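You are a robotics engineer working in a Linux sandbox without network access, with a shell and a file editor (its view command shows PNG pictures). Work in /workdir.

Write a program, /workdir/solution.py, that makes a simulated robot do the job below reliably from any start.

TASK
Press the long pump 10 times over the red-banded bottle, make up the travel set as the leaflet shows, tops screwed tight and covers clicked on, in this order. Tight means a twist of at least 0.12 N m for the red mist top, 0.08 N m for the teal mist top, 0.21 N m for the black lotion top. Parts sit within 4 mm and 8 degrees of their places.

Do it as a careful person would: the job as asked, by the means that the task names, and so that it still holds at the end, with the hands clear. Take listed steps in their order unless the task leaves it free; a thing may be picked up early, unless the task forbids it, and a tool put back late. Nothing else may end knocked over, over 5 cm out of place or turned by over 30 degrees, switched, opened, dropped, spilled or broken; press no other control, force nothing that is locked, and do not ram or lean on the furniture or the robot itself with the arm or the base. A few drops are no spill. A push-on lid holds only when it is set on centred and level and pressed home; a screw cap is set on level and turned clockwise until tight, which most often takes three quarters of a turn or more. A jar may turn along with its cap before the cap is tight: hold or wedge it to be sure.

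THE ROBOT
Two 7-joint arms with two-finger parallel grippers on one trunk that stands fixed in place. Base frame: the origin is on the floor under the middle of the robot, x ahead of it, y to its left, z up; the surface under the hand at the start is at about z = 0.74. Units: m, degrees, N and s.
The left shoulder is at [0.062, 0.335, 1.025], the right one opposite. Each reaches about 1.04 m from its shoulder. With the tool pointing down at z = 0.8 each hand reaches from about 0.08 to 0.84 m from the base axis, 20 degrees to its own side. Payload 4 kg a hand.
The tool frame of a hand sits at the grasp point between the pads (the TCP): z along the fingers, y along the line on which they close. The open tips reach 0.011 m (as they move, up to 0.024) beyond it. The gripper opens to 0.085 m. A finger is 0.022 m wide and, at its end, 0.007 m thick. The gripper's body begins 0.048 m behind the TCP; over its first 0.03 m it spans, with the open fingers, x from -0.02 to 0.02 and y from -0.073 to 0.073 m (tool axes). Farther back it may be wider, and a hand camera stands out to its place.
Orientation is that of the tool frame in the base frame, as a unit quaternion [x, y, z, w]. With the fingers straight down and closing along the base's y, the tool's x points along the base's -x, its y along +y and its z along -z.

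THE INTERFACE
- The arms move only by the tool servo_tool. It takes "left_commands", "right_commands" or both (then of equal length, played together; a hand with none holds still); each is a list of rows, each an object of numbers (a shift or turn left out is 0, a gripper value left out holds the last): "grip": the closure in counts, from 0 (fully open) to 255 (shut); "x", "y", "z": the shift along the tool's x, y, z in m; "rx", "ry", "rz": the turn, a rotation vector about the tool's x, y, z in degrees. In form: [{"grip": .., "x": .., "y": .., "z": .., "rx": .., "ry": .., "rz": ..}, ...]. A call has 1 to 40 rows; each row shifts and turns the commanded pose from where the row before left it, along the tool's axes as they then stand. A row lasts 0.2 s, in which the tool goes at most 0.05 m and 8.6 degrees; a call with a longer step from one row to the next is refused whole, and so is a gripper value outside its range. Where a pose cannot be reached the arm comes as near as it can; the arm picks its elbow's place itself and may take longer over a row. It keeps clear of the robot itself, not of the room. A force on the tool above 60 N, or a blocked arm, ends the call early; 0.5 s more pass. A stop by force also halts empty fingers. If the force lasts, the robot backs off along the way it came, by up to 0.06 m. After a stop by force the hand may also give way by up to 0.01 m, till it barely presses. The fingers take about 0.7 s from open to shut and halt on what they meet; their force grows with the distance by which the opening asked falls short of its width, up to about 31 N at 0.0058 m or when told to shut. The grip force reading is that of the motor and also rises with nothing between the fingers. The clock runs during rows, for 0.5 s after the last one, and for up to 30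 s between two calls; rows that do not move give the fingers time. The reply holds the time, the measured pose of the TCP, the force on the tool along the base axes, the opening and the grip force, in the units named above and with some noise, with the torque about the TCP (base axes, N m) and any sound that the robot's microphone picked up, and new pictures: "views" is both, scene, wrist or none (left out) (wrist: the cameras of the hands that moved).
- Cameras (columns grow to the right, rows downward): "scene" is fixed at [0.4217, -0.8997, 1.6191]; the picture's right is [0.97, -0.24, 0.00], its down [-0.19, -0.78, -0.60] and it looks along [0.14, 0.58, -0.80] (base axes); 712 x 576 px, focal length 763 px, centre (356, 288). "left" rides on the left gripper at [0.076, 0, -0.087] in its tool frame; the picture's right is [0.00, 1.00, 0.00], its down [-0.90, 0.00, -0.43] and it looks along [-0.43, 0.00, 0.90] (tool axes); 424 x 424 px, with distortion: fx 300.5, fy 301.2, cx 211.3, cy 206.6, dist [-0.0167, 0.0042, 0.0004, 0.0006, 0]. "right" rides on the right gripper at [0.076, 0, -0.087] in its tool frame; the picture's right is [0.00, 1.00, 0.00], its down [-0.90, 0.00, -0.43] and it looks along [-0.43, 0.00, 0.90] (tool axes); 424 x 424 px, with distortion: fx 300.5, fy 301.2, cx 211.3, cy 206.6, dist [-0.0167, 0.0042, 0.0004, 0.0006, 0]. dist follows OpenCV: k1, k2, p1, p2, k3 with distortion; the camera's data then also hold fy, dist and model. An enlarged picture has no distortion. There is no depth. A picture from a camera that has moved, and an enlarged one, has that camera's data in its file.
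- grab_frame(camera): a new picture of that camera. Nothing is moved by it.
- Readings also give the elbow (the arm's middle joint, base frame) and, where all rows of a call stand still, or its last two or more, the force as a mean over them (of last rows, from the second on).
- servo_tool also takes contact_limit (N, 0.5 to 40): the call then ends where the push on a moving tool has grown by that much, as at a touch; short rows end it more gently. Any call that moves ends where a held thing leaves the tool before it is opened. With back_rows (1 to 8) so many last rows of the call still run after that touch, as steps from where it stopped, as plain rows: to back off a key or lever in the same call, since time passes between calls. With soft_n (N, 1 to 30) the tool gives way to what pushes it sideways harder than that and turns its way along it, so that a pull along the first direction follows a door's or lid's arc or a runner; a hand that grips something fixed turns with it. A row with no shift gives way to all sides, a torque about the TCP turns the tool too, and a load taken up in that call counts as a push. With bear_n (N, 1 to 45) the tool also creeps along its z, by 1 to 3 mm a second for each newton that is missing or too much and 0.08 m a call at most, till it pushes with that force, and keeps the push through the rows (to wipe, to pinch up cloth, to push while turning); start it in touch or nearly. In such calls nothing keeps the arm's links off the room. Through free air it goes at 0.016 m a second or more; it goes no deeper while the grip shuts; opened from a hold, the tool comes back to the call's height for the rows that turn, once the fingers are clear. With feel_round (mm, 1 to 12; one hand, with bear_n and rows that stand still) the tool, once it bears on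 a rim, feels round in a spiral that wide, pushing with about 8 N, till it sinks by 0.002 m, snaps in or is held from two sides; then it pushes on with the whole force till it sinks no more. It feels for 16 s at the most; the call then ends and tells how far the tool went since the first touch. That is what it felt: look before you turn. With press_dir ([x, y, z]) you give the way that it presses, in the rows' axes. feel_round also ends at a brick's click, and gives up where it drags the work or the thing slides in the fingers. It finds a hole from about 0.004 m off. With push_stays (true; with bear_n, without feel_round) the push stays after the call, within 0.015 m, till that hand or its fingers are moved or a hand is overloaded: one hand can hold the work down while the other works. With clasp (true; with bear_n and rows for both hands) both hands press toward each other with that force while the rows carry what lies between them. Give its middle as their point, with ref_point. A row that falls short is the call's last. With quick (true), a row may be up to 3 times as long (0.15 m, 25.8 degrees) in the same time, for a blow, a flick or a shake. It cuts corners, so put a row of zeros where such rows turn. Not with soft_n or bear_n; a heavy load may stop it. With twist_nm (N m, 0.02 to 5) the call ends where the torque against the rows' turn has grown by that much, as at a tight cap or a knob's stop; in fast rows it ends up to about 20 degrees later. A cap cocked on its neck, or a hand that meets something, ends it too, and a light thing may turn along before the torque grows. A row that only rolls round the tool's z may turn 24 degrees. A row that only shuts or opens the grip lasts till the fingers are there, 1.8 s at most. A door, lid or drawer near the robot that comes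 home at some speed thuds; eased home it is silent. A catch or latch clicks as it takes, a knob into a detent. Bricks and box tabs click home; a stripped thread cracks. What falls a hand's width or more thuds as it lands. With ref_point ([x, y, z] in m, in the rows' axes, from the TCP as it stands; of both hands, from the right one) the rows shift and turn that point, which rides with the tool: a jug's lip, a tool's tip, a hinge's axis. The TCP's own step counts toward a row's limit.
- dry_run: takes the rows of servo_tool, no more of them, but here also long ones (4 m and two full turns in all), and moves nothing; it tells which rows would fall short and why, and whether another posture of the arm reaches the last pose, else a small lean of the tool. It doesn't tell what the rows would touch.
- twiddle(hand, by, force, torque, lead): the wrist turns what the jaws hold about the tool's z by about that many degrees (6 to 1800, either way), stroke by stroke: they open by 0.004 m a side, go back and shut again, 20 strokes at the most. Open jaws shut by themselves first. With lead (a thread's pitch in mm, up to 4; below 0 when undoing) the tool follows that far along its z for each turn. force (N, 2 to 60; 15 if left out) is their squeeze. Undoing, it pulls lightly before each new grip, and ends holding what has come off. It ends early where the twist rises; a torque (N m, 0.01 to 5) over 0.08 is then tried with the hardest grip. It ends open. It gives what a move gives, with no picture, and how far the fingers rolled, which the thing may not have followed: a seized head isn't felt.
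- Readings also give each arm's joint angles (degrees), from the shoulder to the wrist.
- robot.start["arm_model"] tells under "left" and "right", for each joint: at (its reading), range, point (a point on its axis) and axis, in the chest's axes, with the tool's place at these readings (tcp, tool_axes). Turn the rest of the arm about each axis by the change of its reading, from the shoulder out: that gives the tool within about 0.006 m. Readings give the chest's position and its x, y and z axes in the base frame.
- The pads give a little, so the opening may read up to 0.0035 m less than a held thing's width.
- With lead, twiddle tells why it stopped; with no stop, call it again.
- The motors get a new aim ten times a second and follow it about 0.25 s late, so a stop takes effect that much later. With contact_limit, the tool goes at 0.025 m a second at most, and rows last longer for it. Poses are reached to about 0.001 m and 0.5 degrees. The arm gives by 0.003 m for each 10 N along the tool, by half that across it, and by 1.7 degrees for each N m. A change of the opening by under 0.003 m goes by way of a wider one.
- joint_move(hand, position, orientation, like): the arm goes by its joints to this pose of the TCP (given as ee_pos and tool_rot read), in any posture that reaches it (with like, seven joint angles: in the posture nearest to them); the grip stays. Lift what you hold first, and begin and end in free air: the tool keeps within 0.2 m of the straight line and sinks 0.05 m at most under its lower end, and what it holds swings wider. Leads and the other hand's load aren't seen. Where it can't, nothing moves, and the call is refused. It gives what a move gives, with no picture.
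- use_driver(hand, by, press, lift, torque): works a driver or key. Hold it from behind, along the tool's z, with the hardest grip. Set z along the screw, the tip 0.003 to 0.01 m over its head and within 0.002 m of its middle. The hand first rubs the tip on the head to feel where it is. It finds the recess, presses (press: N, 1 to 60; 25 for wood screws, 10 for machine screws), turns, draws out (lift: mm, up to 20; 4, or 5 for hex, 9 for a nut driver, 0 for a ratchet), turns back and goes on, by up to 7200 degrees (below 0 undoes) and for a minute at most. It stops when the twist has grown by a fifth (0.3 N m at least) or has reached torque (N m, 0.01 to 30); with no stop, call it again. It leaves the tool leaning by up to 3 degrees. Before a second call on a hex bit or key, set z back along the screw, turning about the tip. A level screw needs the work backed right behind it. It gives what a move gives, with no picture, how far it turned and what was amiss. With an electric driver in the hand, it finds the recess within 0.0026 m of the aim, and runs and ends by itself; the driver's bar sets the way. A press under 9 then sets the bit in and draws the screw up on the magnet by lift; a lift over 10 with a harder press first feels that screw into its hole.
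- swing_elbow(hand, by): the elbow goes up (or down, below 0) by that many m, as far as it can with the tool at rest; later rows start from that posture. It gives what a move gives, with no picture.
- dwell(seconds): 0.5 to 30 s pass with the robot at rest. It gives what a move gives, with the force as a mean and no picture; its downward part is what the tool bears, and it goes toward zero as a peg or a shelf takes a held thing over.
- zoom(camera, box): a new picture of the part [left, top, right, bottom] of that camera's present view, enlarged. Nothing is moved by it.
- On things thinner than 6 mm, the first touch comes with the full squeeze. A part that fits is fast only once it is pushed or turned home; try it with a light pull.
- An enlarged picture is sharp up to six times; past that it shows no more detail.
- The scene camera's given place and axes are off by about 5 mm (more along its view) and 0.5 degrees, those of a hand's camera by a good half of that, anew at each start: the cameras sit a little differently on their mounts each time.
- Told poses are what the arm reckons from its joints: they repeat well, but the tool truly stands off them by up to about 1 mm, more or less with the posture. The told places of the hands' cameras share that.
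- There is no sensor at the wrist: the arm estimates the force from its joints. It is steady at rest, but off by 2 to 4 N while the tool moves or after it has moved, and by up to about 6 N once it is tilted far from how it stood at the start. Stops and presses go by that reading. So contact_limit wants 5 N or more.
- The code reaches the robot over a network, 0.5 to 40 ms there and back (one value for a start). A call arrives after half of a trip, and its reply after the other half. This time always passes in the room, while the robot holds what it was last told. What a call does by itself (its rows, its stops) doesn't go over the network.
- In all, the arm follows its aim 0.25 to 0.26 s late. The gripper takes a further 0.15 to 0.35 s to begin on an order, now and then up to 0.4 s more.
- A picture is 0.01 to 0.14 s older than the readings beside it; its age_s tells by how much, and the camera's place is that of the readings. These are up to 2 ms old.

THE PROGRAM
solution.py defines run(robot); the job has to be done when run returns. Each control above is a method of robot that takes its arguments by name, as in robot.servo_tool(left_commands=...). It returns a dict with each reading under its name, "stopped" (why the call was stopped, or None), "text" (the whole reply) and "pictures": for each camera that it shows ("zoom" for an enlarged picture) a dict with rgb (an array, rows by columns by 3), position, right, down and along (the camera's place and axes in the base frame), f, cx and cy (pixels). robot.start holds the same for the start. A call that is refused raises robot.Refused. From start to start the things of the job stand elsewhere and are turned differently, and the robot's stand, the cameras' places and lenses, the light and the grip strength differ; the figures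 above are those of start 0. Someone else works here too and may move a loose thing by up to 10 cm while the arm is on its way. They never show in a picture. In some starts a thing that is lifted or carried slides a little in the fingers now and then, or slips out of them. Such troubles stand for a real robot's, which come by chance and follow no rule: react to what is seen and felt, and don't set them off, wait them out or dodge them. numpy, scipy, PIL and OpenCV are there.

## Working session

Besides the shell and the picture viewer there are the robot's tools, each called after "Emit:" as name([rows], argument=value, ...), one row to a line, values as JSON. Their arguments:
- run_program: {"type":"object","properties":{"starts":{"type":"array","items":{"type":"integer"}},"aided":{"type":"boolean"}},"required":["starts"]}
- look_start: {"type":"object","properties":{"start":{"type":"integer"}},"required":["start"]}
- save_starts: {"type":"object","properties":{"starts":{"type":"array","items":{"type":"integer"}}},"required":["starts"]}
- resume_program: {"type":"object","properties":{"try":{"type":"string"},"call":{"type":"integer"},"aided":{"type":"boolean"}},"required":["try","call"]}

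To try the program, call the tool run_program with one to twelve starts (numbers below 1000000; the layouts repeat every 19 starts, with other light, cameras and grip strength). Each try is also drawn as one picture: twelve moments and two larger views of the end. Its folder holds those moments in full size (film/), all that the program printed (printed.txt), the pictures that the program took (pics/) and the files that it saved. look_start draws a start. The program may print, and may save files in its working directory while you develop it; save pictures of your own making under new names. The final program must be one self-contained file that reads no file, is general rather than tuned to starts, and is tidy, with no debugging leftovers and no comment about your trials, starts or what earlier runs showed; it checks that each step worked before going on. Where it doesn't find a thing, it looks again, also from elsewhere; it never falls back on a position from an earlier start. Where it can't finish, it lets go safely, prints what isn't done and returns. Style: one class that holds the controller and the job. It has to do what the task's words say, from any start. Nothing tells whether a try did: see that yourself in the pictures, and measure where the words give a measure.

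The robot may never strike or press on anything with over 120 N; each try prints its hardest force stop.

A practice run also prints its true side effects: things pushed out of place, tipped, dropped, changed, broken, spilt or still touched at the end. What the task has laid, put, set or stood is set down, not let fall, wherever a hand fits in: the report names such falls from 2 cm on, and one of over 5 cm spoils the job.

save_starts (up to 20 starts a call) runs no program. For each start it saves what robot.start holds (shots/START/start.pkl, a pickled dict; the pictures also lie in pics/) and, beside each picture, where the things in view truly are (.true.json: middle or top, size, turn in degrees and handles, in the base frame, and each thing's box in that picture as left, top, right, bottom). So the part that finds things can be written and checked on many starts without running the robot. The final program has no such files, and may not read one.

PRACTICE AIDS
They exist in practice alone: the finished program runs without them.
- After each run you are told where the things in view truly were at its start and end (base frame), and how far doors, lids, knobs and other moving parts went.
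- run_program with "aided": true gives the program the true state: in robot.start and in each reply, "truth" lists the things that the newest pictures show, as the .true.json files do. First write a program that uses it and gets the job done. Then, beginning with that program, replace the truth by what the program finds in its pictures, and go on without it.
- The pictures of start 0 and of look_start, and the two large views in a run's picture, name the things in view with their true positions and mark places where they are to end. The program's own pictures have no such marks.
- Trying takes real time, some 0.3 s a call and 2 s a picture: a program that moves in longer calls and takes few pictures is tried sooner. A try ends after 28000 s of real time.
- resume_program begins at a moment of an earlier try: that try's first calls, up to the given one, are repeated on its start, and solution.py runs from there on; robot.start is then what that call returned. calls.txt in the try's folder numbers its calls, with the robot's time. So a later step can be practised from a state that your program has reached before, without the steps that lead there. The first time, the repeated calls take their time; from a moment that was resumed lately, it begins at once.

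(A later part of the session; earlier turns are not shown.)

```bash
cd /workdir && ls -la . src dev off && cat src/a_head.py
```

```text
.:
total 72
drwxr-xr-x 11 agent agent 4096 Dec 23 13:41 .
drwxr-xr-x 22 root  root  4096 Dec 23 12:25 ..
drwxr-xr-x  2 agent agent 4096 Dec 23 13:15 __pycache__
-rw-r--r--  1 agent agent  679 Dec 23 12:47 camu.py
drwxr-xr-x  2 agent agent 4096 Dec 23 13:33 dev
-rwxr-xr-x  1 agent agent  265 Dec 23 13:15 last.sh
-rwxr-xr-x  1 agent agent   47 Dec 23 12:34 mk.sh
-rw-r--r--  1 agent agent  684 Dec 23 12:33 mont.py
drwxr-xr-x  2 agent agent 4096 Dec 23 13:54 off
drwxr-xr-x  2 agent agent 4096 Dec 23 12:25 pics
drwxr-xr-x 27 agent agent 4096 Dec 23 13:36 runs
drwxr-xr-x 21 agent agent 4096 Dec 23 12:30 shots
-rw-r--r--  1 agent agent 6634 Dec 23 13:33 solution.py
drwxr-xr-x  2 agent agent 4096 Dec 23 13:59 src
drwxr-xr-x  3 agent agent 4096 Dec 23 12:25 start0
-rw-r--r--  1 agent agent  962 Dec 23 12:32 tt.py
drwxr-xr-x  2 agent agent 4096 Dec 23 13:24 v

dev:
total 56
drwxr-xr-x  2 agent agent 4096 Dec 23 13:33 .
drwxr-xr-x 11 agent agent 4096 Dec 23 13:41 ..
-rw-r--r--  1 agent agent 5507 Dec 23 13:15 base.py
-rw-r--r--  1 agent agent 1123 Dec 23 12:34 e1.py
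-rw-r--r--  1 agent agent 1720 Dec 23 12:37 e2.py
-rw-r--r--  1 agent agent  819 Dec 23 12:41 e3.py
-rw-r--r--  1 agent agent 1483 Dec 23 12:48 e4.py
-rw-r--r--  1 agent agent 1681 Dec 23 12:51 e5.py
-rw-r--r--  1 agent agent 1284 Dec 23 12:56 e6.py
-rw-r--r--  1 agent agent 3117 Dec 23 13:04 e7.py
-rw-r--r--  1 agent agent 1478 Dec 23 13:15 e8.py
-rw-r--r--  1 agent agent 1127 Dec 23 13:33 e9.py
-rw-r--r--  1 agent agent 1154 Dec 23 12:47 kin.py

off:
total 148
drwxr-xr-x  2 agent agent 4096 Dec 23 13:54 .
drwxr-xr-x 11 agent agent 4096 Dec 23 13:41 ..
-rw-r--r--  1 agent agent  228 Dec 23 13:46 cache0.pkl
-rw-r--r--  1 agent agent  228 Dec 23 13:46 cache1.pkl
-rw-r--r--  1 agent agent  228 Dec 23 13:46 cache2.pkl
-rw-r--r--  1 agent agent  228 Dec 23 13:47 cache3.pkl
-rw-r--r--  1 agent agent  228 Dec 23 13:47 cache4.pkl
-rw-r--r--  1 agent agent  228 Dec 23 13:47 cache5.pkl
-rw-r--r--  1 agent agent  228 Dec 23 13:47 cache6.pkl
-rw-r--r--  1 agent agent  228 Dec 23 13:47 cache7.pkl
-rw-r--r--  1 agent agent  228 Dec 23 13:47 cache8.pkl
-rw-r--r--  1 agent agent  228 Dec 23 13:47 cache9.pkl
-rw-r--r--  1 agent agent 3648 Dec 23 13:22 cal.py
-rw-r--r--  1 agent agent 2152 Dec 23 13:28 cal2.py
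-rw-r--r--  1 agent agent 1612 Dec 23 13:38 cal3.py
-rw-r--r--  1 agent agent 1145 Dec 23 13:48 col.py
-rw-r--r--  1 agent agent 1811 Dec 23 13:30 cover.py
-rw-r--r--  1 agent agent  733 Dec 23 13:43 crop.py
-rw-r--r--  1 agent agent 1169 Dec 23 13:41 det.py
-rw-r--r--  1 agent agent 1817 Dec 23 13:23 dims.py
-rw-r--r--  1 agent agent 3450 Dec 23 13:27 edge.py
-rw-r--r--  1 agent agent 1139 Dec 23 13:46 fp.py
-rw-r--r--  1 agent agent  778 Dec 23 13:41 h.py
-rw-r--r--  1 agent agent  566 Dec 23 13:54 map.py
-rw-r--r--  1 agent agent  204 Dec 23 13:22 x0.pkl
-rw-r--r--  1 agent agent  204 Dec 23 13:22 x12.pkl
-rw-r--r--  1 agent agent  204 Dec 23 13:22 x4.pkl
-rw-r--r--  1 agent agent  204 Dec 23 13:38 y0.pkl
-rw-r--r--  1 agent agent  204 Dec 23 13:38 y1.pkl
-rw-r--r--  1 agent agent  204 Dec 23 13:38 y2.pkl
-rw-r--r--  1 agent agent  204 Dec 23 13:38 y3.pkl
-rw-r--r--  1 agent agent  204 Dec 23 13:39 y4.pkl
-rw-r--r--  1 agent agent  204 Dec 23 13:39 y5.pkl
-rw-r--r--  1 agent agent  204 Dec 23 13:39 y6.pkl
-rw-r--r--  1 agent agent  204 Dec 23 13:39 y7.pkl
-rw-r--r--  1 agent agent  204 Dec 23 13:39 y8.pkl
-rw-r--r--  1 agent agent  204 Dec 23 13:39 y9.pkl

src:
total 52
drwxr-xr-x  2 agent agent  4096 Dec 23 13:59 .
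drwxr-xr-x 11 agent agent  4096 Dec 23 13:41 ..
-rw-r--r--  1 agent agent 10763 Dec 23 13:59 a_head.py
-rw-r--r--  1 agent agent  9894 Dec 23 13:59 b_move.py
-rw-r--r--  1 agent agent 16437 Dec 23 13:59 c_see.py
"""Fill the red-banded bottle and make up the travel set.

The right hand does the work and its camera does all the looking.  The left hand holds each
bottle while its top is screwed on.  A pose is (x, y, z, yaw, pitch): at yaw 0 and pitch 0 the
fingers point down with the camera on the robot's side; pitch leans them away from the camera.
"""
import itertools

import cv2
import numpy as np
from scipy import ndimage
from scipy.optimize import least_squares
from scipy.spatial.distance import cdist
from scipy.spatial.transform import Rotation

TABLE = 0.74
SHOULDER = {'left': np.array([0.062, 0.335, 1.025]), 'right': np.array([0.062, -0.335, 1.025])}
SURVEY = [(0.36, -0.60, 1.06, -20, 10), (0.56, -0.52, 1.04, 0, 25), (0.54, -0.40, 1.03, 10, 30),
          (0.48, -0.26, 1.06, 70, 20), (0.56, -0.36, 1.05, 70, 25), (0.50, -0.44, 1.05, 90, 25),
          (0.54, -0.50, 1.08, 175, 15), (0.56, -0.36, 1.08, 190, 15), (0.44, -0.06, 1.05, 270, 0),
          (0.56, -0.48, 1.07, 270, 20), (0.68, -0.42, 1.04, 285, 25)]
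LEFT_WAIT = np.array([0.42, 0.14, 0.92, 90, -80])
LEFT_POSTURE = [35, 65, 0, 110, 45, -75, 0]
MAP_ORIGIN, MAP_SIZE, MAP_STEP = np.array([0.10, -1.00]), np.array([1.00, 1.30]), 0.005
WORK_MIDDLE, WORK_HALF = np.array([0.58, -0.42]), np.array([0.34, 0.46])

COLOURS = ('red', 'teal', 'black')
HOLES = {'red': -0.075, 'teal': -0.027, 'black': 0.021, 'jar': 0.073}   # along the caddy
CADDY_FLOOR, CADDY_TOP = 0.006, 0.030
BOTTLE_TALL = 0.091
RACK_TOP = 0.080
PUMP_TALL, PUMP_STROKE, SPOUT_REACH, PUMP_PRESSES = 0.208, 0.020, 0.062, 10
TUBE_LONG = 0.073
THREAD_PITCH = 0.003
TOP_SET, TOP_TIGHT = 0.0852, 0.0808     # a top's collar over its bottle's foot
COVER_SEAT = 0.0145                     # a cover's rim over the foot of its top's collar
TWIST = {'red': 0.12, 'teal': 0.08, 'black': 0.21}

# How each kind of thing is gripped: its width, the room beside each finger, how far the finger
# tips reach past its axis, and the height over its foot that the fingers stay above.
GRIPS = {'bottle': (0.031, 0.008, 0.016, 0.047), 'top': (0.023, 0.006, 0.006, 0.002),
         'cover': (0.0185, 0.009, 0.009, 0.010), 'jar': (0.042, 0.008, 0.008, 0.027),
         'caddy': (0.068, 0.008, 0.012, 0.007)}
# The least likeness at which a kind of thing counts as seen.
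SURE = {'bottle': 0.18, 'top': 0.35, 'cover': 0.5, 'jar': 0.35, 'pump': 0.3, 'caddy': 0.45}
# Upright parts of each kind: (middle along it, half length, half width, rounding, low, high).
PARTS = {'bottle': [(0, 0, 0, 0.0157, 0, 0.076), (0, 0, 0, 0.0105, 0.076, BOTTLE_TALL)],
         'top': [(0, 0, 0, 0.0115, 0, 0.015), (0, 0, 0, 0.008, 0.015, 0.039), (0, 0, 0, 0.002, -TUBE_LONG, 0)],
         'spout': [(0.012, 0.009, 0, 0.006, 0.027, 0.036)],
         'cover': [(0, 0, 0, 0.0095, 0, 0.028)], 'jar': [(0, 0, 0, 0.021, 0, 0.043)],
         'caddy': [(0, 0.1075, 0.034, 0, 0, CADDY_TOP)], 'rack': [(0, 0.035, 0.075, 0, 0, RACK_TOP - 0.002)],
         'pump': [(0, 0, 0, 0.037, 0, 0.140), (0, 0, 0, 0.017, 0.140, 0.170), (0, 0, 0, 0.013, 0.170, PUMP_TALL),
                  (0.032, 0.030, 0, 0.008, 0.190, PUMP_TALL)],
         'leaflet': [(0.1 + 0.5 * low, 0.1, 0.22, 0, low, low + 0.02) for low in np.arange(0, 0.27, 0.02)]}

# Colours are (red over green, green over blue, brightness) as logarithms, less those of the table.
# A tint gives the weights by which it stands out at an edge, then its lower and upper bounds.
TINTS = {'red': [(3, 0, 0), (0.35, -9, -9), (9, 0.4, 9)],
         'teal': [(-3, 0, 0), (-9, -0.65, -9), (-0.42, 0.05, 9)],
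         'black': [(0, 0, -1.7), (-0.3, -9, -9), (0.2, 9, -0.6)],
         'grey': [(-4, -4, 0), (-0.4, -0.65, -9), (-0.06, -0.15, 9)],
         'light': [(0, 0, 4), (-9, -9, -9), (9, 9, 9)],
         'shade': [(0, 0, -2.5), (-9, -9, -9), (9, 9, 9)]}


def arc(tint, radius, height, first, last, count, inward=(-1, 0), alone=True):
    """Outline points on a level ring; angles count from the side that faces the camera.

    inward is the step in (radius, height) onto the tinted side; alone says that the tint
    does not go on beyond the edge.
    """
    return [[radius, height, angle, *inward, alone, *np.ravel(TINTS[tint])]
            for angle in np.linspace(first, last, count)]


def flanks(tint, radius, low, high, count):
    """Outline points on the two sides of an upright cylinder."""
    return [row for height in np.linspace(low, high, count)
            for row in arc(tint, radius, height, -90, 90, 2)]


def outlines():
    """The outline of each thing, with heights counted from the face that it stands on."""
    shapes = {
        'jar': arc('grey', 0.0205, 0.043, 95, 265, 14) + arc('grey', 0.021, 0.0405, -65, 65, 8, alone=False)
        + arc('grey', 0.021, 0.0, -50, 50, 4, (0, 1)),
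        'pump': arc('black', 0.0162, 0.144, -80, 80, 10) + flanks('black', 0.0162, 0.146, 0.157, 3)
        + arc('black', 0.013, PUMP_TALL, 110, 250, 8),
        'hole': arc('shade', 0.0164, CADDY_TOP, -170, 170, 20, alone=False),
        'big hole': arc('shade', 0.0219, CADDY_TOP, -170, 170, 20, alone=False),
        'neck': arc('light', 0.0105, 0.0787, -90, 90, 14, alone=False)
        + arc('light', 0.0093, 0.0797, -90, 90, 14, (1, 0), alone=False),
    }
    for tint in COLOURS:
        shapes[tint + ' bottle'] = (arc(tint, 0.0156, 0.0360, -60, 60, 10, (0, 1))
                                    + arc(tint, 0.0156, 0.0538, -60, 60, 10, (0, -1))
                                    + flanks(tint, 0.0156, 0.042, 0.048, 2) + shapes['neck'][::3])
        shapes[tint + ' top'] = arc(tint, 0.0111, 0.001, -80, 80, 10) + flanks(tint, 0.0111, 0.003, 0.012, 3)
    shapes['black top'] += arc('black', 0.0075, 0.035, 120, 240, 5)
    for tint in COLOURS[:2]:
        shapes[tint + ' top'] += arc(tint, 0.0059, 0.0388, 90, 270, 8)
        shapes[tint + ' cover'] = arc(tint, 0.0087, 0.028, -171, 171, 20)
    return {name: np.array(rows, float) for name, rows in shapes.items()}


def heading(degrees):
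    """The level unit vector of an azimuth."""
    angle = np.radians(degrees)
    return np.stack([np.cos(angle), np.sin(angle)], -1)


def azimuth(vector):
    return np.degrees(np.arctan2(vector[..., 1], vector[..., 0]))


def wrap(degrees):
    return (degrees + 180) % 360 - 180


def grid(centre, half, step):
    """A grid of places about a centre, as rows x columns x 2."""
    half = np.broadcast_to(half, 2)
    axes = [c + step * np.arange(-round(h / step), round(h / step) + 1) for c, h in zip(centre, half)]
    return np.dstack(np.meshgrid(*axes, indexing='ij'))


def project(view, points):
    """Pixels of points in a picture; points behind the camera land far outside it."""
    seen = (points - view['place']) @ (view['lens'] @ view['axes']).T
    return (seen[..., :2] / np.maximum(seen[..., 2:], 1e-4)).astype(np.float32)


def cast(view, pixels, height):
    """Where the rays through pixels meet a level plane."""
    rays = np.c_[pixels, np.ones(len(pixels))] @ np.linalg.inv(view['lens']).T @ view['axes']
    return view['place'] + rays * (height - view['place'][2]) / rays[:, 2:]


def sample(image, pixels):
    """The image's values at an array of pixels."""
    flat = np.clip(pixels.reshape(-1, 2), -1, 1000)
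    padded = np.resize(flat, (-(-len(flat) // 1024), 1024, 2))
    values = cv2.remap(image, padded, None, cv2.INTER_LINEAR, borderMode=cv2.BORDER_REPLICATE)
    return values.reshape(-1, *image.shape[2:])[:len(flat)].reshape(pixels.shape[:-1] + image.shape[2:])


def in_sight(view, pixels):
    """Which pixels lie in the picture and clear of the fingers."""
    aside, row = np.abs(pixels[..., 0] - view['lens'][0, 2]), pixels[..., 1]
    between = aside < 2100 * view['gap'] / 2 + 5
    return (aside < 205) & (row > 4) & (row < np.where(between, 390, 230 + 200 * view['gap']))


def kind_of(name):
    return name.split()[-1]


def attitude(poses):
    """The tool's rotation at one pose or many."""
    angles = np.asarray(poses, float)[..., 3:5] * [1, -1]
    return Rotation.from_euler('ZY', angles, degrees=True) * Rotation.from_quat([0, 1, 0, 0])


def shifted(poses, level=(0, 0), up=0.0, back=0.0):
    """Poses moved by a level step, upward, and back along the fingers."""
    poses = np.array(poses, float)
    poses[..., :3] += attitude(poses).apply([0, 0, -back]) + [0, 0, up]
    poses[..., :2] += level
    return poses


def densify(path, step, turn):
    """The poses along a path of straight legs, at most a step and a turn apart."""
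    legs = [np.array(path[:1], float)]
    for start, end in zip(path, path[1:]):
        change = np.subtract(end, start)
        count = max(np.linalg.norm(change[:3]) / step, np.hypot(*change[3:]) / turn, 1)
        legs.append(np.linspace(start, end, int(np.ceil(count)) + 1)[1:])
    return np.vstack(legs)


def finger_tip(gap):
    """How far the finger tips reach beyond the TCP at an opening."""
    return np.sqrt(0.0575 ** 2 - (gap / 2 - 0.0057) ** 2) - 0.033


def hand_balls(gap):
    """The hand at an opening, as balls (x, y, z, radius) in the tool's frame."""
    half, tip = gap / 2, finger_tip(gap)
    swing = 0.68 - 9.4 * gap
    knuckle = np.array([0.0306 + 0.0317 * np.cos(swing), -0.083 + 0.0317 * np.sin(swing)])
    joint = np.array([half + 0.0255, tip - 0.0505])
    finger = [(0.0075, half + 0.0035, tip - 0.0035, 0.0035), (0.0075, half + 0.0035, tip - 0.013, 0.0035),
              (0.006, half + 0.006, tip - 0.026, 0.006), (0.006, half + 0.015, tip - 0.039, 0.007),
              (0.006, *joint, 0.007), (0.005, *(joint + knuckle) / 2, 0.008), (0.005, *knuckle, 0.008),
              (0.013, half / 2 + 0.011, tip / 2 - 0.06, 0.007)]
    balls = [(a * x, b * y, z, radius) for x, y, z, radius in finger for a in (-1, 1) for b in (-1, 1)]
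    balls += [(0, y, -0.068, 0.02) for y in (-0.02, 0, 0.02)]
    balls += [(0, 0, -0.105, 0.04), (0, 0, -0.14, 0.044), (0, 0, -0.19, 0.048), (0, 0, -0.25, 0.048),
              (0, 0, -0.31, 0.06), (0.076, 0, -0.098, 0.026), (0.055, 0, -0.125, 0.026),
              (0.068, -0.025, -0.165, 0.03), (0.068, 0.025, -0.165, 0.03), (-0.05, 0, -0.105, 0.022)]
    return np.array(balls)


def parts_of(name):
    return PARTS[kind_of(name)] + (PARTS['spout'] if name == 'black top' else [])


def skin_of(name, yaw):
    """Points on a thing's surface, from the middle of its foot."""
    points = []
    for middle, long, wide, rounding, low, high in parts_of(name):
        for along, side in itertools.product(np.unique(np.linspace(-long, long, 9)), {-wide, wide}):
            ring = ((middle + along) * heading(yaw) + side * heading(yaw + 90)
                    + np.unique(rounding * heading(np.arange(0, 360, 60)), axis=0))
            points += [(*place, height) for place in ring for height in np.linspace(low, high, 3)]
    return np.array(points)
```

```bash
cd /workdir && cat src/b_move.py
```

```text
class TravelSet:
    """The controller and the job.  A step that cannot go on raises RuntimeError."""

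    def __init__(self, robot):
        self.robot = robot
        self.now = dict(robot.start)
        self.shapes = outlines()
        self.mount, self.table = np.zeros(6), TABLE
        self.things = {}        # name: {'place': (x, y), 'base': height of its foot, 'yaw': degrees}
        self.held = None        # the right hand's load: {'name', 'foot': in the tool's frame, 'turn'}
        self.clutter = None     # distances to whatever else stands on the table
        self.table_edge = 0.3
        self.presses = 0

    # ---------------------------------------------------------------- moving

    def frame(self, hand='right'):
        return np.array(self.now[hand + '_ee_pos'], float), Rotation.from_quat(self.now[hand + '_tool_rot'])

    def pose(self, hand='right'):
        """The hand's pose, with the yaw counted on as the last joint stands."""
        place, rotation = self.frame(hand)
        yaw = azimuth(rotation.apply([0, 1, 0])) - 90
        fingers = rotation.apply([0, 0, 1])
        roll = self.now[hand + '_joint angles'][6]
        near = azimuth(place - SHOULDER[hand]) + 180 + (roll if hand == 'right' else -roll)
        pitch = np.degrees(np.arctan2(fingers[:2] @ heading(yaw), -fingers[2]))
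        return np.r_[place, near + wrap(yaw - near), pitch]

    def gap(self, hand='right'):
        return self.now[hand + '_finger_gap']

    def servo(self, hand, rows, **options):
        """Play rows; gives why they were stopped, or None."""
        for first in range(0, len(rows), 40):
            self.now.update(self.robot.servo_tool(**{hand + '_commands': rows[first:first + 40]}, **options))
            if self.now['stopped']:
                break
        return self.now['stopped']

    def rows(self, hand, path, step, turn):
        """The rows that lead from where the hand is through the poses of a path."""
        poses = densify([self.pose(hand), *path], step, turn)
        rotations = Rotation.concatenate([self.frame(hand)[1], attitude(poses[1:])])
        shifts = rotations[:-1].inv().apply(np.diff(poses[:, :3], axis=0))
        turns = (rotations[:-1].inv() * rotations[1:]).as_rotvec(degrees=True)
        return [dict(zip(('x', 'y', 'z', 'rx', 'ry', 'rz'), map(float, row))) for row in np.c_[shifts, turns]]

    def move(self, path, hand='right', step=0.04, gap=None, **options):
        """Go through poses in straight legs; gives why the hand was stopped, or None."""
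        rows = self.rows(hand, path, step, 8.0)
        if gap is not None:
            rows[0]['grip'] = self.counts(gap)
        return self.servo(hand, rows, **options)

    def glide(self, path, hand='right', **options):
        """A move through free air, which nothing should stop."""
        stopped = self.move(path, hand, **options)
        if stopped:
            raise RuntimeError(f'the {hand} hand was stopped: {stopped}')

    def settle(self, pose, hand='right', point=(0, 0, 0)):
        """Go to a nearby pose, and correct until a point of the tool is where that pose puts it."""
        aim = pose[:3] + attitude(pose).apply(point)
        self.glide([pose], hand, step=0.02)
        for _ in range(3):
            place, rotation = self.frame(hand)
            error = aim - place - rotation.apply(point)
            if np.linalg.norm(error[:2]) < 0.0004 and abs(error[2]) < 0.001:
                break
            self.nudge(error, hand)

    def nudge(self, shift, hand='right', rows=1, **options):
        """Shift the commanded pose by a step in base axes."""
        step = self.frame(hand)[1].inv().apply(shift) / rows
        return self.servo(hand, [dict(zip('xyz', map(float, step)))] * rows, **options)

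    @staticmethod
    def counts(gap):
        return int(np.interp(gap, [0, 0.0184, 0.0312, 0.0583, 0.085], [255, 200, 160, 80, 0]))

    def fingers(self, gap, hand='right'):
        self.servo(hand, [{'grip': self.counts(gap)}])

    def in_reach(self, path, hand='right'):
        rows = self.rows(hand, path, 0.15, 40)
        try:
            return 'short' not in self.robot.dry_run(**{hand + '_commands': rows})['text']
        except self.robot.Refused:
            return False

    # ---------------------------------------------------------------- planning

    def distances(self, points, skip, hand):
        """How far points are from the table, the things on it and the other hand, up to 0.1 m."""
        nearest = np.minimum(points[:, 2] - self.table, 0.1)
        if self.clutter is not None:
            cells = (points - np.r_[MAP_ORIGIN, self.table]) / MAP_STEP
            nearest = np.minimum(nearest, ndimage.map_coordinates(self.clutter, cells.T, order=1, mode='nearest'))
        for name, thing in self.things.items():
            if name in skip or (self.held and name == self.held['name']):
                continue
            offset = points[:, :2] - thing['place']
            close = np.flatnonzero((offset ** 2).sum(1) < (0.45 if name == 'leaflet' else 0.2) ** 2)
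            along, side = (offset[close] @ heading(thing['yaw'] + turn) for turn in (0, 90))
            height = points[close, 2] - thing['base']
            for middle, long, wide, rounding, low, high in parts_of(name):
                level = np.hypot(np.maximum(np.abs(along - middle) - long, 0), np.maximum(np.abs(side) - wide, 0))
                upright = np.maximum(np.maximum(low - height, height - high), 0)
                nearest[close] = np.minimum(nearest[close], np.hypot(np.maximum(level - rounding, 0), upright))
        other = 'left' if hand == 'right' else 'right'
        if other not in skip:
            place, rotation = self.frame(other)
            balls = hand_balls(self.gap(other))
            close = np.flatnonzero(np.linalg.norm(points - place - rotation.apply([0, 0, -0.15]), axis=1) < 0.32)
            apart = cdist(points[close], place + rotation.apply(balls[:, :3])) - balls[:, 3]
            nearest[close] = np.minimum(nearest[close], apart.min(1))
        return nearest

    def room(self, poses, balls, skip=(), hand='right'):
        """The least clearance of the balls at each pose."""
        poses = np.atleast_2d(poses)
        points = poses[:, None, :3] + balls[:, :3] @ attitude(poses).as_matrix().transpose(0, 2, 1)
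        return (self.distances(points.reshape(-1, 3), skip, hand).reshape(len(poses), -1) - balls[:, 3]).min(1)

    @staticmethod
    def strain(poses, hand='right'):
        """How near the arm is to its limits at each pose: 0 at ease, 1 at about the limit."""
        poses = np.atleast_2d(poses)
        fingers = attitude(poses).apply([0, 0, 1])
        wrist = poses[:, :3] - 0.3095 * fingers - SHOULDER[hand]
        span = np.linalg.norm(wrist, axis=1)
        limits = [(span - 0.67) / 0.06, (0.32 - span) / 0.06, np.zeros(len(poses))]
        if hand == 'right':
            dip = np.arccos(np.clip((span ** 2 - 0.078) / (0.629 * span), -1, 1)) - np.arcsin(wrist[:, 2] / span)
            forearm = np.c_[heading(azimuth(wrist)) * np.cos(dip)[:, None], -np.sin(dip)]
            bend = np.degrees(np.arccos(np.clip((forearm * fingers).sum(1), -1, 1)))
            limits += [(np.abs(poses[:, 3] - azimuth(wrist) - 180) - 150) / 40, (bend - 100) / 17]
        return np.max(limits, 0)

    def hazard(self, poses, balls, skip=(), hand='right'):
        """A cost for each pose that grows as it nears things or the arm's limits; inf if it won't do."""
        room, strain = self.room(poses, balls, skip, hand), self.strain(poses, hand)
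        cost = 0.004 / np.maximum(room, 1e-4) * np.clip(1 - room / 0.03, 0, 1) + 0.5 * strain ** 2
        return np.where((room > 0.001) & (strain < 1), cost, np.inf)

    def load_balls(self):
        """The held thing as points in the tool's frame."""
        pose = self.pose()
        skin = attitude(pose).inv().apply(skin_of(self.held['name'], pose[3] + self.held['turn']))
        return np.c_[skin + self.held['foot'], np.zeros(len(skin))]

    def travel(self, goal, hand='right', gap=None):
        """Go to a pose by a way that keeps clear of everything, rising or drawing back as needed."""
        start = self.pose(hand)
        balls = hand_balls(max(self.gap(hand), gap or 0))
        loaded = hand == 'right' and self.held
        if loaded:
            balls = np.vstack([balls, self.load_balls()])

        def exits(pose):
            inward = SHOULDER[hand][:2] - pose[:2]
            aside = [(0, 0), -0.07 * heading(pose[3]) * np.sign(pose[4] + 1), 0.12 * inward / np.linalg.norm(inward)]
            ways = [shifted(pose, level, up) for level in aside for up in (0, 0.04, 0.08, 0.13, 0.19)]
            return [(way, toll(pose, way)) for way in ways]

        def toll(a, b):
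            poses = densify([a, b], 0.012, 6)[1:]
            loose = np.minimum(np.linalg.norm(poses[:, :3] - start[:3], axis=1), 0.01) < 0.01
            costs = np.where(loose, 0, self.hazard(poses, balls, hand=hand))
            return np.linalg.norm(b[:3] - a[:3]) + 0.1 * costs.sum()

        pairs = sorted(((cost + more + np.linalg.norm(a[:3] - b[:3]), i, a, b, cost + more) for i, ((a, cost), (b, more))
                        in enumerate(itertools.product(exits(start), exits(goal)))), key=lambda pair: pair[:2])
        ways = []
        for least, _, a, b, ends in pairs:
            if least > (ways[2][0] if len(ways) > 2 else 99):
                break
            ways = sorted(ways + [(ends + toll(a, b), [a, b, goal])], key=lambda way: way[0])
        for cost, path in ways[:12]:
            path = [b for a, b in zip([start] + path, path) if np.abs(b - a).max() > 1e-6] or [goal]
            if np.isfinite(cost) and self.in_reach(path, hand):
                return self.glide(path, hand, step=0.025 if loaded else 0.04, gap=gap)
        raise RuntimeError(f'the {hand} hand has no clear way')
```

```bash
cd /workdir && cat src/c_see.py
```

```text
    # ---------------------------------------------------------------- seeing

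    def develop(self, picture, gap):
        """A picture of the right camera, undistorted, in colours relative to the table's."""
        lens = np.array([[picture['f'], 0, picture['cx']],
                         [0, picture.get('fy', picture['f']), picture['cy']], [0, 0, 1]])
        rgb = picture['rgb']
        if picture.get('dist') is not None:
            rgb = cv2.undistort(rgb, lens, np.array(picture['dist'], float))
        image = cv2.GaussianBlur(np.log(rgb.astype(np.float32) + 6), (0, 0), 0.6)
        image = image @ np.float32([[1, 0, 1 / 3], [-1, 1, 1 / 3], [0, -1, 1 / 3]])
        pixels = image[:230:3, ::3].reshape(-1, 3)
        warm = pixels[:, 0] + pixels[:, 1] > 0.35
        view = {'image': image - np.median(pixels[warm] if warm.any() else pixels, 0),
                'lens': lens, 'gap': gap,
                'told': (np.array(picture['position'], float),
                         np.array([picture['right'], picture['down'], picture['along']], float))}
        return self.mounted(view, self.mount)

    @staticmethod
    def mounted(view, mount):
        """The view with the camera shifted and turned on its mount."""
        place, axes = view['told']
        return dict(view, place=place + mount[:3] @ axes,
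                    axes=Rotation.from_rotvec(mount[3:6]).as_matrix() @ axes)

    def flatten(self, view, step):
        """The picture laid out on the table, and which of its cells the camera sees."""
        cells = grid(MAP_ORIGIN + MAP_SIZE / 2, MAP_SIZE / 2, step)
        pixels = project(view, np.dstack([cells, np.full(cells.shape[:2], self.table)]))
        return sample(view['image'], pixels), in_sight(view, pixels)

    def grain_matches(self, views):
        """Patches of wood grain found in two views each: (view, view, pixels, pixels)."""
        step, patch, play = 0.001, 24, 16
        reach = patch + play
        flats = []
        for view in views:
            image, seen = self.flatten(view, step)
            grey = np.ascontiguousarray(image[..., 2])
            flats.append((cv2.GaussianBlur(grey, (0, 0), 0.8) - cv2.GaussianBlur(grey, (0, 0), 6),
                          ndimage.minimum_filter(seen, 2 * reach + 1, mode='constant')))
        matches = []
        for (i, (one, seen)), (j, (other, also)) in itertools.combinations(enumerate(flats), 2):
            found = []
            for row, col in np.argwhere((seen & also)[::30, ::30]) * 30:
                fit = cv2.matchTemplate(other[row - reach:row + reach + 1, col - reach:col + reach + 1],
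                                        one[row - patch:row + patch + 1, col - patch:col + patch + 1],
                                        cv2.TM_CCOEFF_NORMED)
                a, b = np.unravel_index(fit.argmax(), fit.shape)
                if fit[a, b] < 0.7 or min(a, b) < 1 or max(a, b) > 2 * play - 1:
                    continue
                peak = fit[a - 1:a + 2, b - 1:b + 2]
                mixed = (peak[2, 2] + peak[0, 0] - peak[2, 0] - peak[0, 2]) / 4
                bend = -np.array([[peak[:, 1] @ [1, -2, 1], mixed], [mixed, peak[1] @ [1, -2, 1]]])
                if np.linalg.eigvalsh(bend)[0] > 0.003:
                    shift = np.linalg.solve(bend, [peak[2, 1] - peak[0, 1], peak[1, 2] - peak[1, 0]]) / 2
                    found.append([[row, col], [row + a - play + shift[0], col + b - play + shift[1]]])
            if found:
                points = np.dstack([MAP_ORIGIN + step * np.array(found), np.full((len(found), 2), self.table)])
                matches.append((i, j, project(views[i], points[:, 0]), project(views[j], points[:, 1])))
        return matches

    def calibrate(self, views):
        """Find how the camera sits on its mount, so that the table's grain agrees in all views."""
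        matches = self.grain_matches(views)
        count = sum(len(match[2]) for match in matches)
        if count < 100:
            return views
        spread = np.array([0.003, 0.003, 0.006, 0.006, 0.006, 0.006, 0.001])

        def misfit(guess):
            seated = [self.mounted(view, guess * spread) for view in views]
            height = TABLE + guess[6] * spread[6]
            gaps = np.vstack([(cast(seated[i], a, height) - cast(seated[j], b, height))[:, :2]
                              / (seated[i]['place'][2] - height) for i, j, a, b in matches]).ravel() / 0.0015
            return np.r_[np.sign(gaps) * np.sqrt(np.log1p(gaps ** 2) * 100 / count), guess]

        found = least_squares(misfit, np.zeros(7), max_nfev=60).x * spread
        self.mount, self.table = found[:6], TABLE + found[6]
        return [self.mounted(view, self.mount) for view in views]

    def likeness(self, view, shape, places, base, play, tinted=True):
        """How well an outline fits the picture at each place, from -1 to 1; 0 where out of sight.

        play is how far off, in metres, the place may be and still fit.  Unless tinted, the
        edges alone count, which places them more exactly.
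        """
        radius, height, angle, out, up, alone = shape[:, :6].T
        weights, lower, upper = np.split(shape[:, 6:].astype(np.float32), 3, 1)
        seen = in_sight(view, project(view, np.c_[places, np.full(len(places), base + height.mean())]))
        fit = np.zeros(len(places))
        if not seen.any():
            return fit
        places = places[seen, None]
        toward = view['place'][:2] - places
        half = np.arccos(np.minimum(radius / np.linalg.norm(toward, axis=2), 0.5))
        way = heading(azimuth(toward) + angle * half / (np.pi / 2))
        points = np.dstack([places + way * radius[:, None], np.broadcast_to(base + height, half.shape)])
        inward = np.dstack([way * out[:, None], np.broadcast_to(up, half.shape)])
        pixels = project(view, points)
        across = project(view, points + 0.001 * inward) - pixels
        length = np.maximum(1.6, play * view['lens'][0, 0] / np.linalg.norm(points - view['place'], axis=2))
        across *= (length / (np.linalg.norm(across, axis=2) + 1e-6))[..., None]
        inner, outer, beyond = (sample(view['image'], pixels + k * across) for k in (1, -1, -2.2))
        edges = ((inner - outer) * weights).sum(2)
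        if tinted:
            within, without = (np.clip(np.minimum(colour - lower, upper - colour).min(2) / 0.15 + slack, 0, 1)
                               for colour, slack in ((inner, 1), (beyond, 0.3)))
            marks = np.tanh(edges) * within * (1 - alone * without)
            fit[seen] = marks.mean(1) - 0.5 * marks.std(1)
        else:
            fit[seen] = np.tanh(edges / 2).mean(1)
        return fit

    def agreement(self, views, shape, places, base, play, tinted=True):
        """The likeness at each place in the views that show it best."""
        fits = np.sort([self.likeness(view, shape, places.reshape(-1, 2), base, play, tinted)
                        for view in views], 0)
        return np.average(fits[-3:], 0, [1, 2, 2][-len(views):]).reshape(places.shape[:-1])

    def sharpen(self, views, shape, place, base):
        """Home in on an outline near a place; gives the place and how well the outline fits."""
        for play, tinted in ((0.002, True), (0.001, False), (0.0005, False), (0.00025, False)):
            places = grid(place, 2 * play, play / 2)
            fits = self.agreement(views, shape, places, base, play, tinted)
            weights = np.maximum(fits - fits.max() + 0.02, 0) ** 2
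            place = np.tensordot(weights, places, 2) / weights.sum()
        return place, float(self.agreement(views, shape, place[None], base, 0.0015)[0])

    def candidates(self, views, name, base, centre, half):
        """The likeliest places of a round thing in a region, as (place, fit), the best first."""
        places = grid(centre, half, 0.004)
        fits = self.agreement(views, self.shapes[name], places, base, 0.003)
        peaks = np.argwhere(fits == ndimage.maximum_filter(fits, 5))
        peaks = peaks[np.argsort(-fits[tuple(peaks.T)])[:6]]
        found = [self.sharpen(views, self.shapes[name], places[tuple(peak)], base) for peak in peaks]
        return sorted(found, key=lambda item: -item[1])

    def find_caddy(self, views, centre, half):
        """The caddy's (x, y, yaw) from the rims of its holes, and how well they fit."""
        step = 0.003
        places = grid(centre, np.add(half, 0.08), step)
        rims = {name: self.agreement(views, self.shapes[name], places, self.table, 0.003)
                for name in ('hole', 'big hole')}
        best = (-np.inf, None)
        for yaw in range(0, 360, 2):
            fits = sum(np.roll(rims['big hole' if name == 'jar' else 'hole'],
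                               -np.round(along * heading(yaw) / step).astype(int), (0, 1))
                       for name, along in HOLES.items())
            if fits.max() > best[0]:
                best = fits.max(), np.r_[places[np.unravel_index(fits.argmax(), fits.shape)], yaw]
        holes = np.array([self.sharpen(views, self.shapes['big hole' if name == 'jar' else 'hole'],
                                       best[1][:2] + along * heading(best[1][2]), self.table)
                          for name, along in HOLES.items()], object)
        fits, along = holes[:, 1].astype(float), np.array(list(HOLES.values()))
        way, middle = np.polyfit(along, np.stack(holes[:, 0]), 1, w=np.maximum(fits, 0.01) ** 2)
        return np.r_[middle, azimuth(way)], float(np.sort(fits)[1:].mean())

    def find_spout(self, views, place, height, length, width):
        """The azimuth of a black spout that stands out from a place, and how well it shows."""
        turns = np.arange(0, 360, 1.0)
        along = np.linspace(0.5, 0.9, 6)[:, None, None] * length
        fits = []
        for view in views:
            middle, left, right = (
                sample(view['image'], project(view, np.dstack([
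                    place + along * heading(turns) + side * heading(turns + 90), np.full((6, 360), height)])))
                for side in (0, width, -width))
            dark = 1.7 * (np.minimum(left, right) - middle)[..., 2]
            seen = in_sight(view, project(view, np.r_[place, height]))
            fits.append(np.tanh(dark).mean(0) * seen)
        fits = ndimage.gaussian_filter1d(np.sort(fits, 0)[-3:].mean(0), 2, mode='wrap')
        return turns[fits.argmax()], fits.max()

    def look(self):
        """A picture from the right hand at rest; things that it shows to have moved are noted."""
        self.servo('right', [{}], views='wrist')
        return self.develop(self.now['pictures']['right'], self.gap())

    def outlook(self, name, turns):
        """Pictures of a thing from around and above, as far as the arm gets there."""
        thing, views = self.things[name], []
        target = np.r_[thing['place'], thing['base'] + (0.19 if name == 'pump' else 0.03)]
        outward = azimuth(target - SHOULDER['right'])
        flip = self.pose()[3] - outward > 180
        for turn in turns:
            yaw = outward + (360 - turn if flip else turn)
            poses = np.array([[*(target[:2] - back * heading(yaw)), max(target[2] + 0.12, 0.99) + rise, yaw, pitch]
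                              for back in (0.0, 0.05, 0.1) for rise in (0, 0.04) for pitch in (10, 20, 30)])
            costs = self.hazard(poses, hand_balls(0.085)) + 0.01 * np.arange(len(poses))
            try:
                self.travel(poses[costs.argmin()], gap=None if self.held else 0.085)
            except RuntimeError:
                continue
            views.append(self.look())
        return views

    def spot(self, name, views, centre, half):
        """Look for a thing in a region of the views; notes its place and tells whether it shows."""
        kind = kind_of(name)
        base = self.things[name]['base'] if name in self.things else self.table + RACK_TOP * (kind == 'top')
        yaw = self.things[name]['yaw'] if name in self.things else 0.0
        if kind == 'caddy':
            found, fit = self.find_caddy(views, centre, half)
            options = [(found[:2], fit)]
            yaw = found[2]
        else:
            others = [thing['place'] for other, thing in self.things.items()
                      if other != name and kind_of(other) in ('bottle', 'cover', 'jar', 'pump')
                      and abs(thing['base'] - base) < 0.003 and not (self.held and self.held['name'] == other)]
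            options = [(place, fit) for place, fit in self.candidates(views, name, base, centre, half)
                       if all(np.linalg.norm(place - other) > 0.018 for other in others)]
        if not options or options[0][1] < SURE[kind]:
            return False
        self.things[name] = {'place': options[0][0], 'base': base, 'yaw': yaw}
        if kind == 'top' and base < self.table + RACK_TOP + 0.002:
            self.note_rack()
        return True

    def note_rack(self):
        """Place the rack by the tops that stand in it; they face the robot."""
        names = [tint + ' top' for tint in COLOURS]
        if 'rack' not in self.things and all(name in self.things for name in names):
            places = np.array([self.things[name]['place'] for name in names])
            across = np.linalg.svd(places - places.mean(0))[2][1]
            yaw = azimuth(across * np.sign(-across[0]))
            self.things['rack'] = {'place': places.mean(0), 'base': self.table, 'yaw': yaw}
            for name in names:
                self.things[name]['yaw'] = yaw

    def search(self, name):
        """Look for a thing that isn't where it was: around its last place, then all over the table."""
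        views = self.outlook(name, (25, 70, 120))
        if views and self.spot(name, views, self.things[name]['place'], 0.14):
            return
        for pose in SURVEY:
            self.travel(np.array(pose, float))
            views.append(self.look())
        if not self.spot(name, views, WORK_MIDDLE, WORK_HALF):
            raise RuntimeError(f'the {name} is not to be found')

    def map_table(self, views):
        """Find the table's near edge, the leaflet, and whatever else stands about."""
        cells = grid(MAP_ORIGIN + MAP_SIZE / 2, MAP_SIZE / 2, MAP_STEP)
        wood = seen = 0
        for view in views:
            image, inside = self.flatten(view, MAP_STEP)
            wood = wood + (inside & (np.abs(image[..., 0] - 0.01) < 0.12) & (np.abs(image[..., 1] - 0.06) < 0.29)
                           & (image[..., 2] > -0.9))
            seen = seen + inside
        share = wood / np.maximum(seen, 1)
        rise = np.convolve(share[:70, 40:200].mean(1), [1, 1, 1, -1, -1, -1], 'valid')
        self.table_edge = MAP_ORIGIN[0] + MAP_STEP * (rise.argmax() + 2.5)

        feet = grid((0.82, -0.42), (0.2, 0.22), MAP_STEP).reshape(-1, 2)
        best = (0.3, None)
        for yaw in range(-24, 25, 2):
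            line = feet[:, None] + np.linspace(-0.2, 0.2, 21)[:, None] * heading(yaw + 90)
            before, behind = (sample(np.float32(share), np.float32((line + step * heading(yaw) - MAP_ORIGIN) / MAP_STEP)[..., ::-1])
                              for step in (-0.008, 0.008))
            fits = (before - behind).mean(1)
            if fits.max() > best[0]:
                best = fits.max(), {'place': feet[fits.argmax()], 'base': self.table, 'yaw': yaw}
        if best[1]:
            self.things['leaflet'] = best[1]

        footing = np.min([self.footing(name, cells) for name in self.things], 0)
        taken = (wood == 0) & (cells[..., 0] > self.table_edge + 0.015) & (footing > 0.012)
        taken = ndimage.binary_opening(taken, np.ones((3, 3)))
        depth = ndimage.distance_transform_edt(taken) * MAP_STEP
        height = np.where(taken, np.clip(0.03 + 4 * (depth - 0.02), 0.03, 0.11), -1)
        solid = np.arange(0, 0.24, MAP_STEP) <= height[..., None]
        self.clutter = np.float32(ndimage.distance_transform_edt(~solid) * MAP_STEP - MAP_STEP / 2)

    def footing(self, name, places):
        """How far places on the table are from a thing, seen from above."""
        thing = self.things[name]
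        along, side = ((places - thing['place']) @ heading(thing['yaw'] + turn) for turn in (0, 90))
        return np.min([np.hypot(np.maximum(np.abs(along - middle) - long, 0), np.maximum(np.abs(side) - wide, 0))
                       - rounding for middle, long, wide, rounding, _, _ in parts_of(name)], 0)
```

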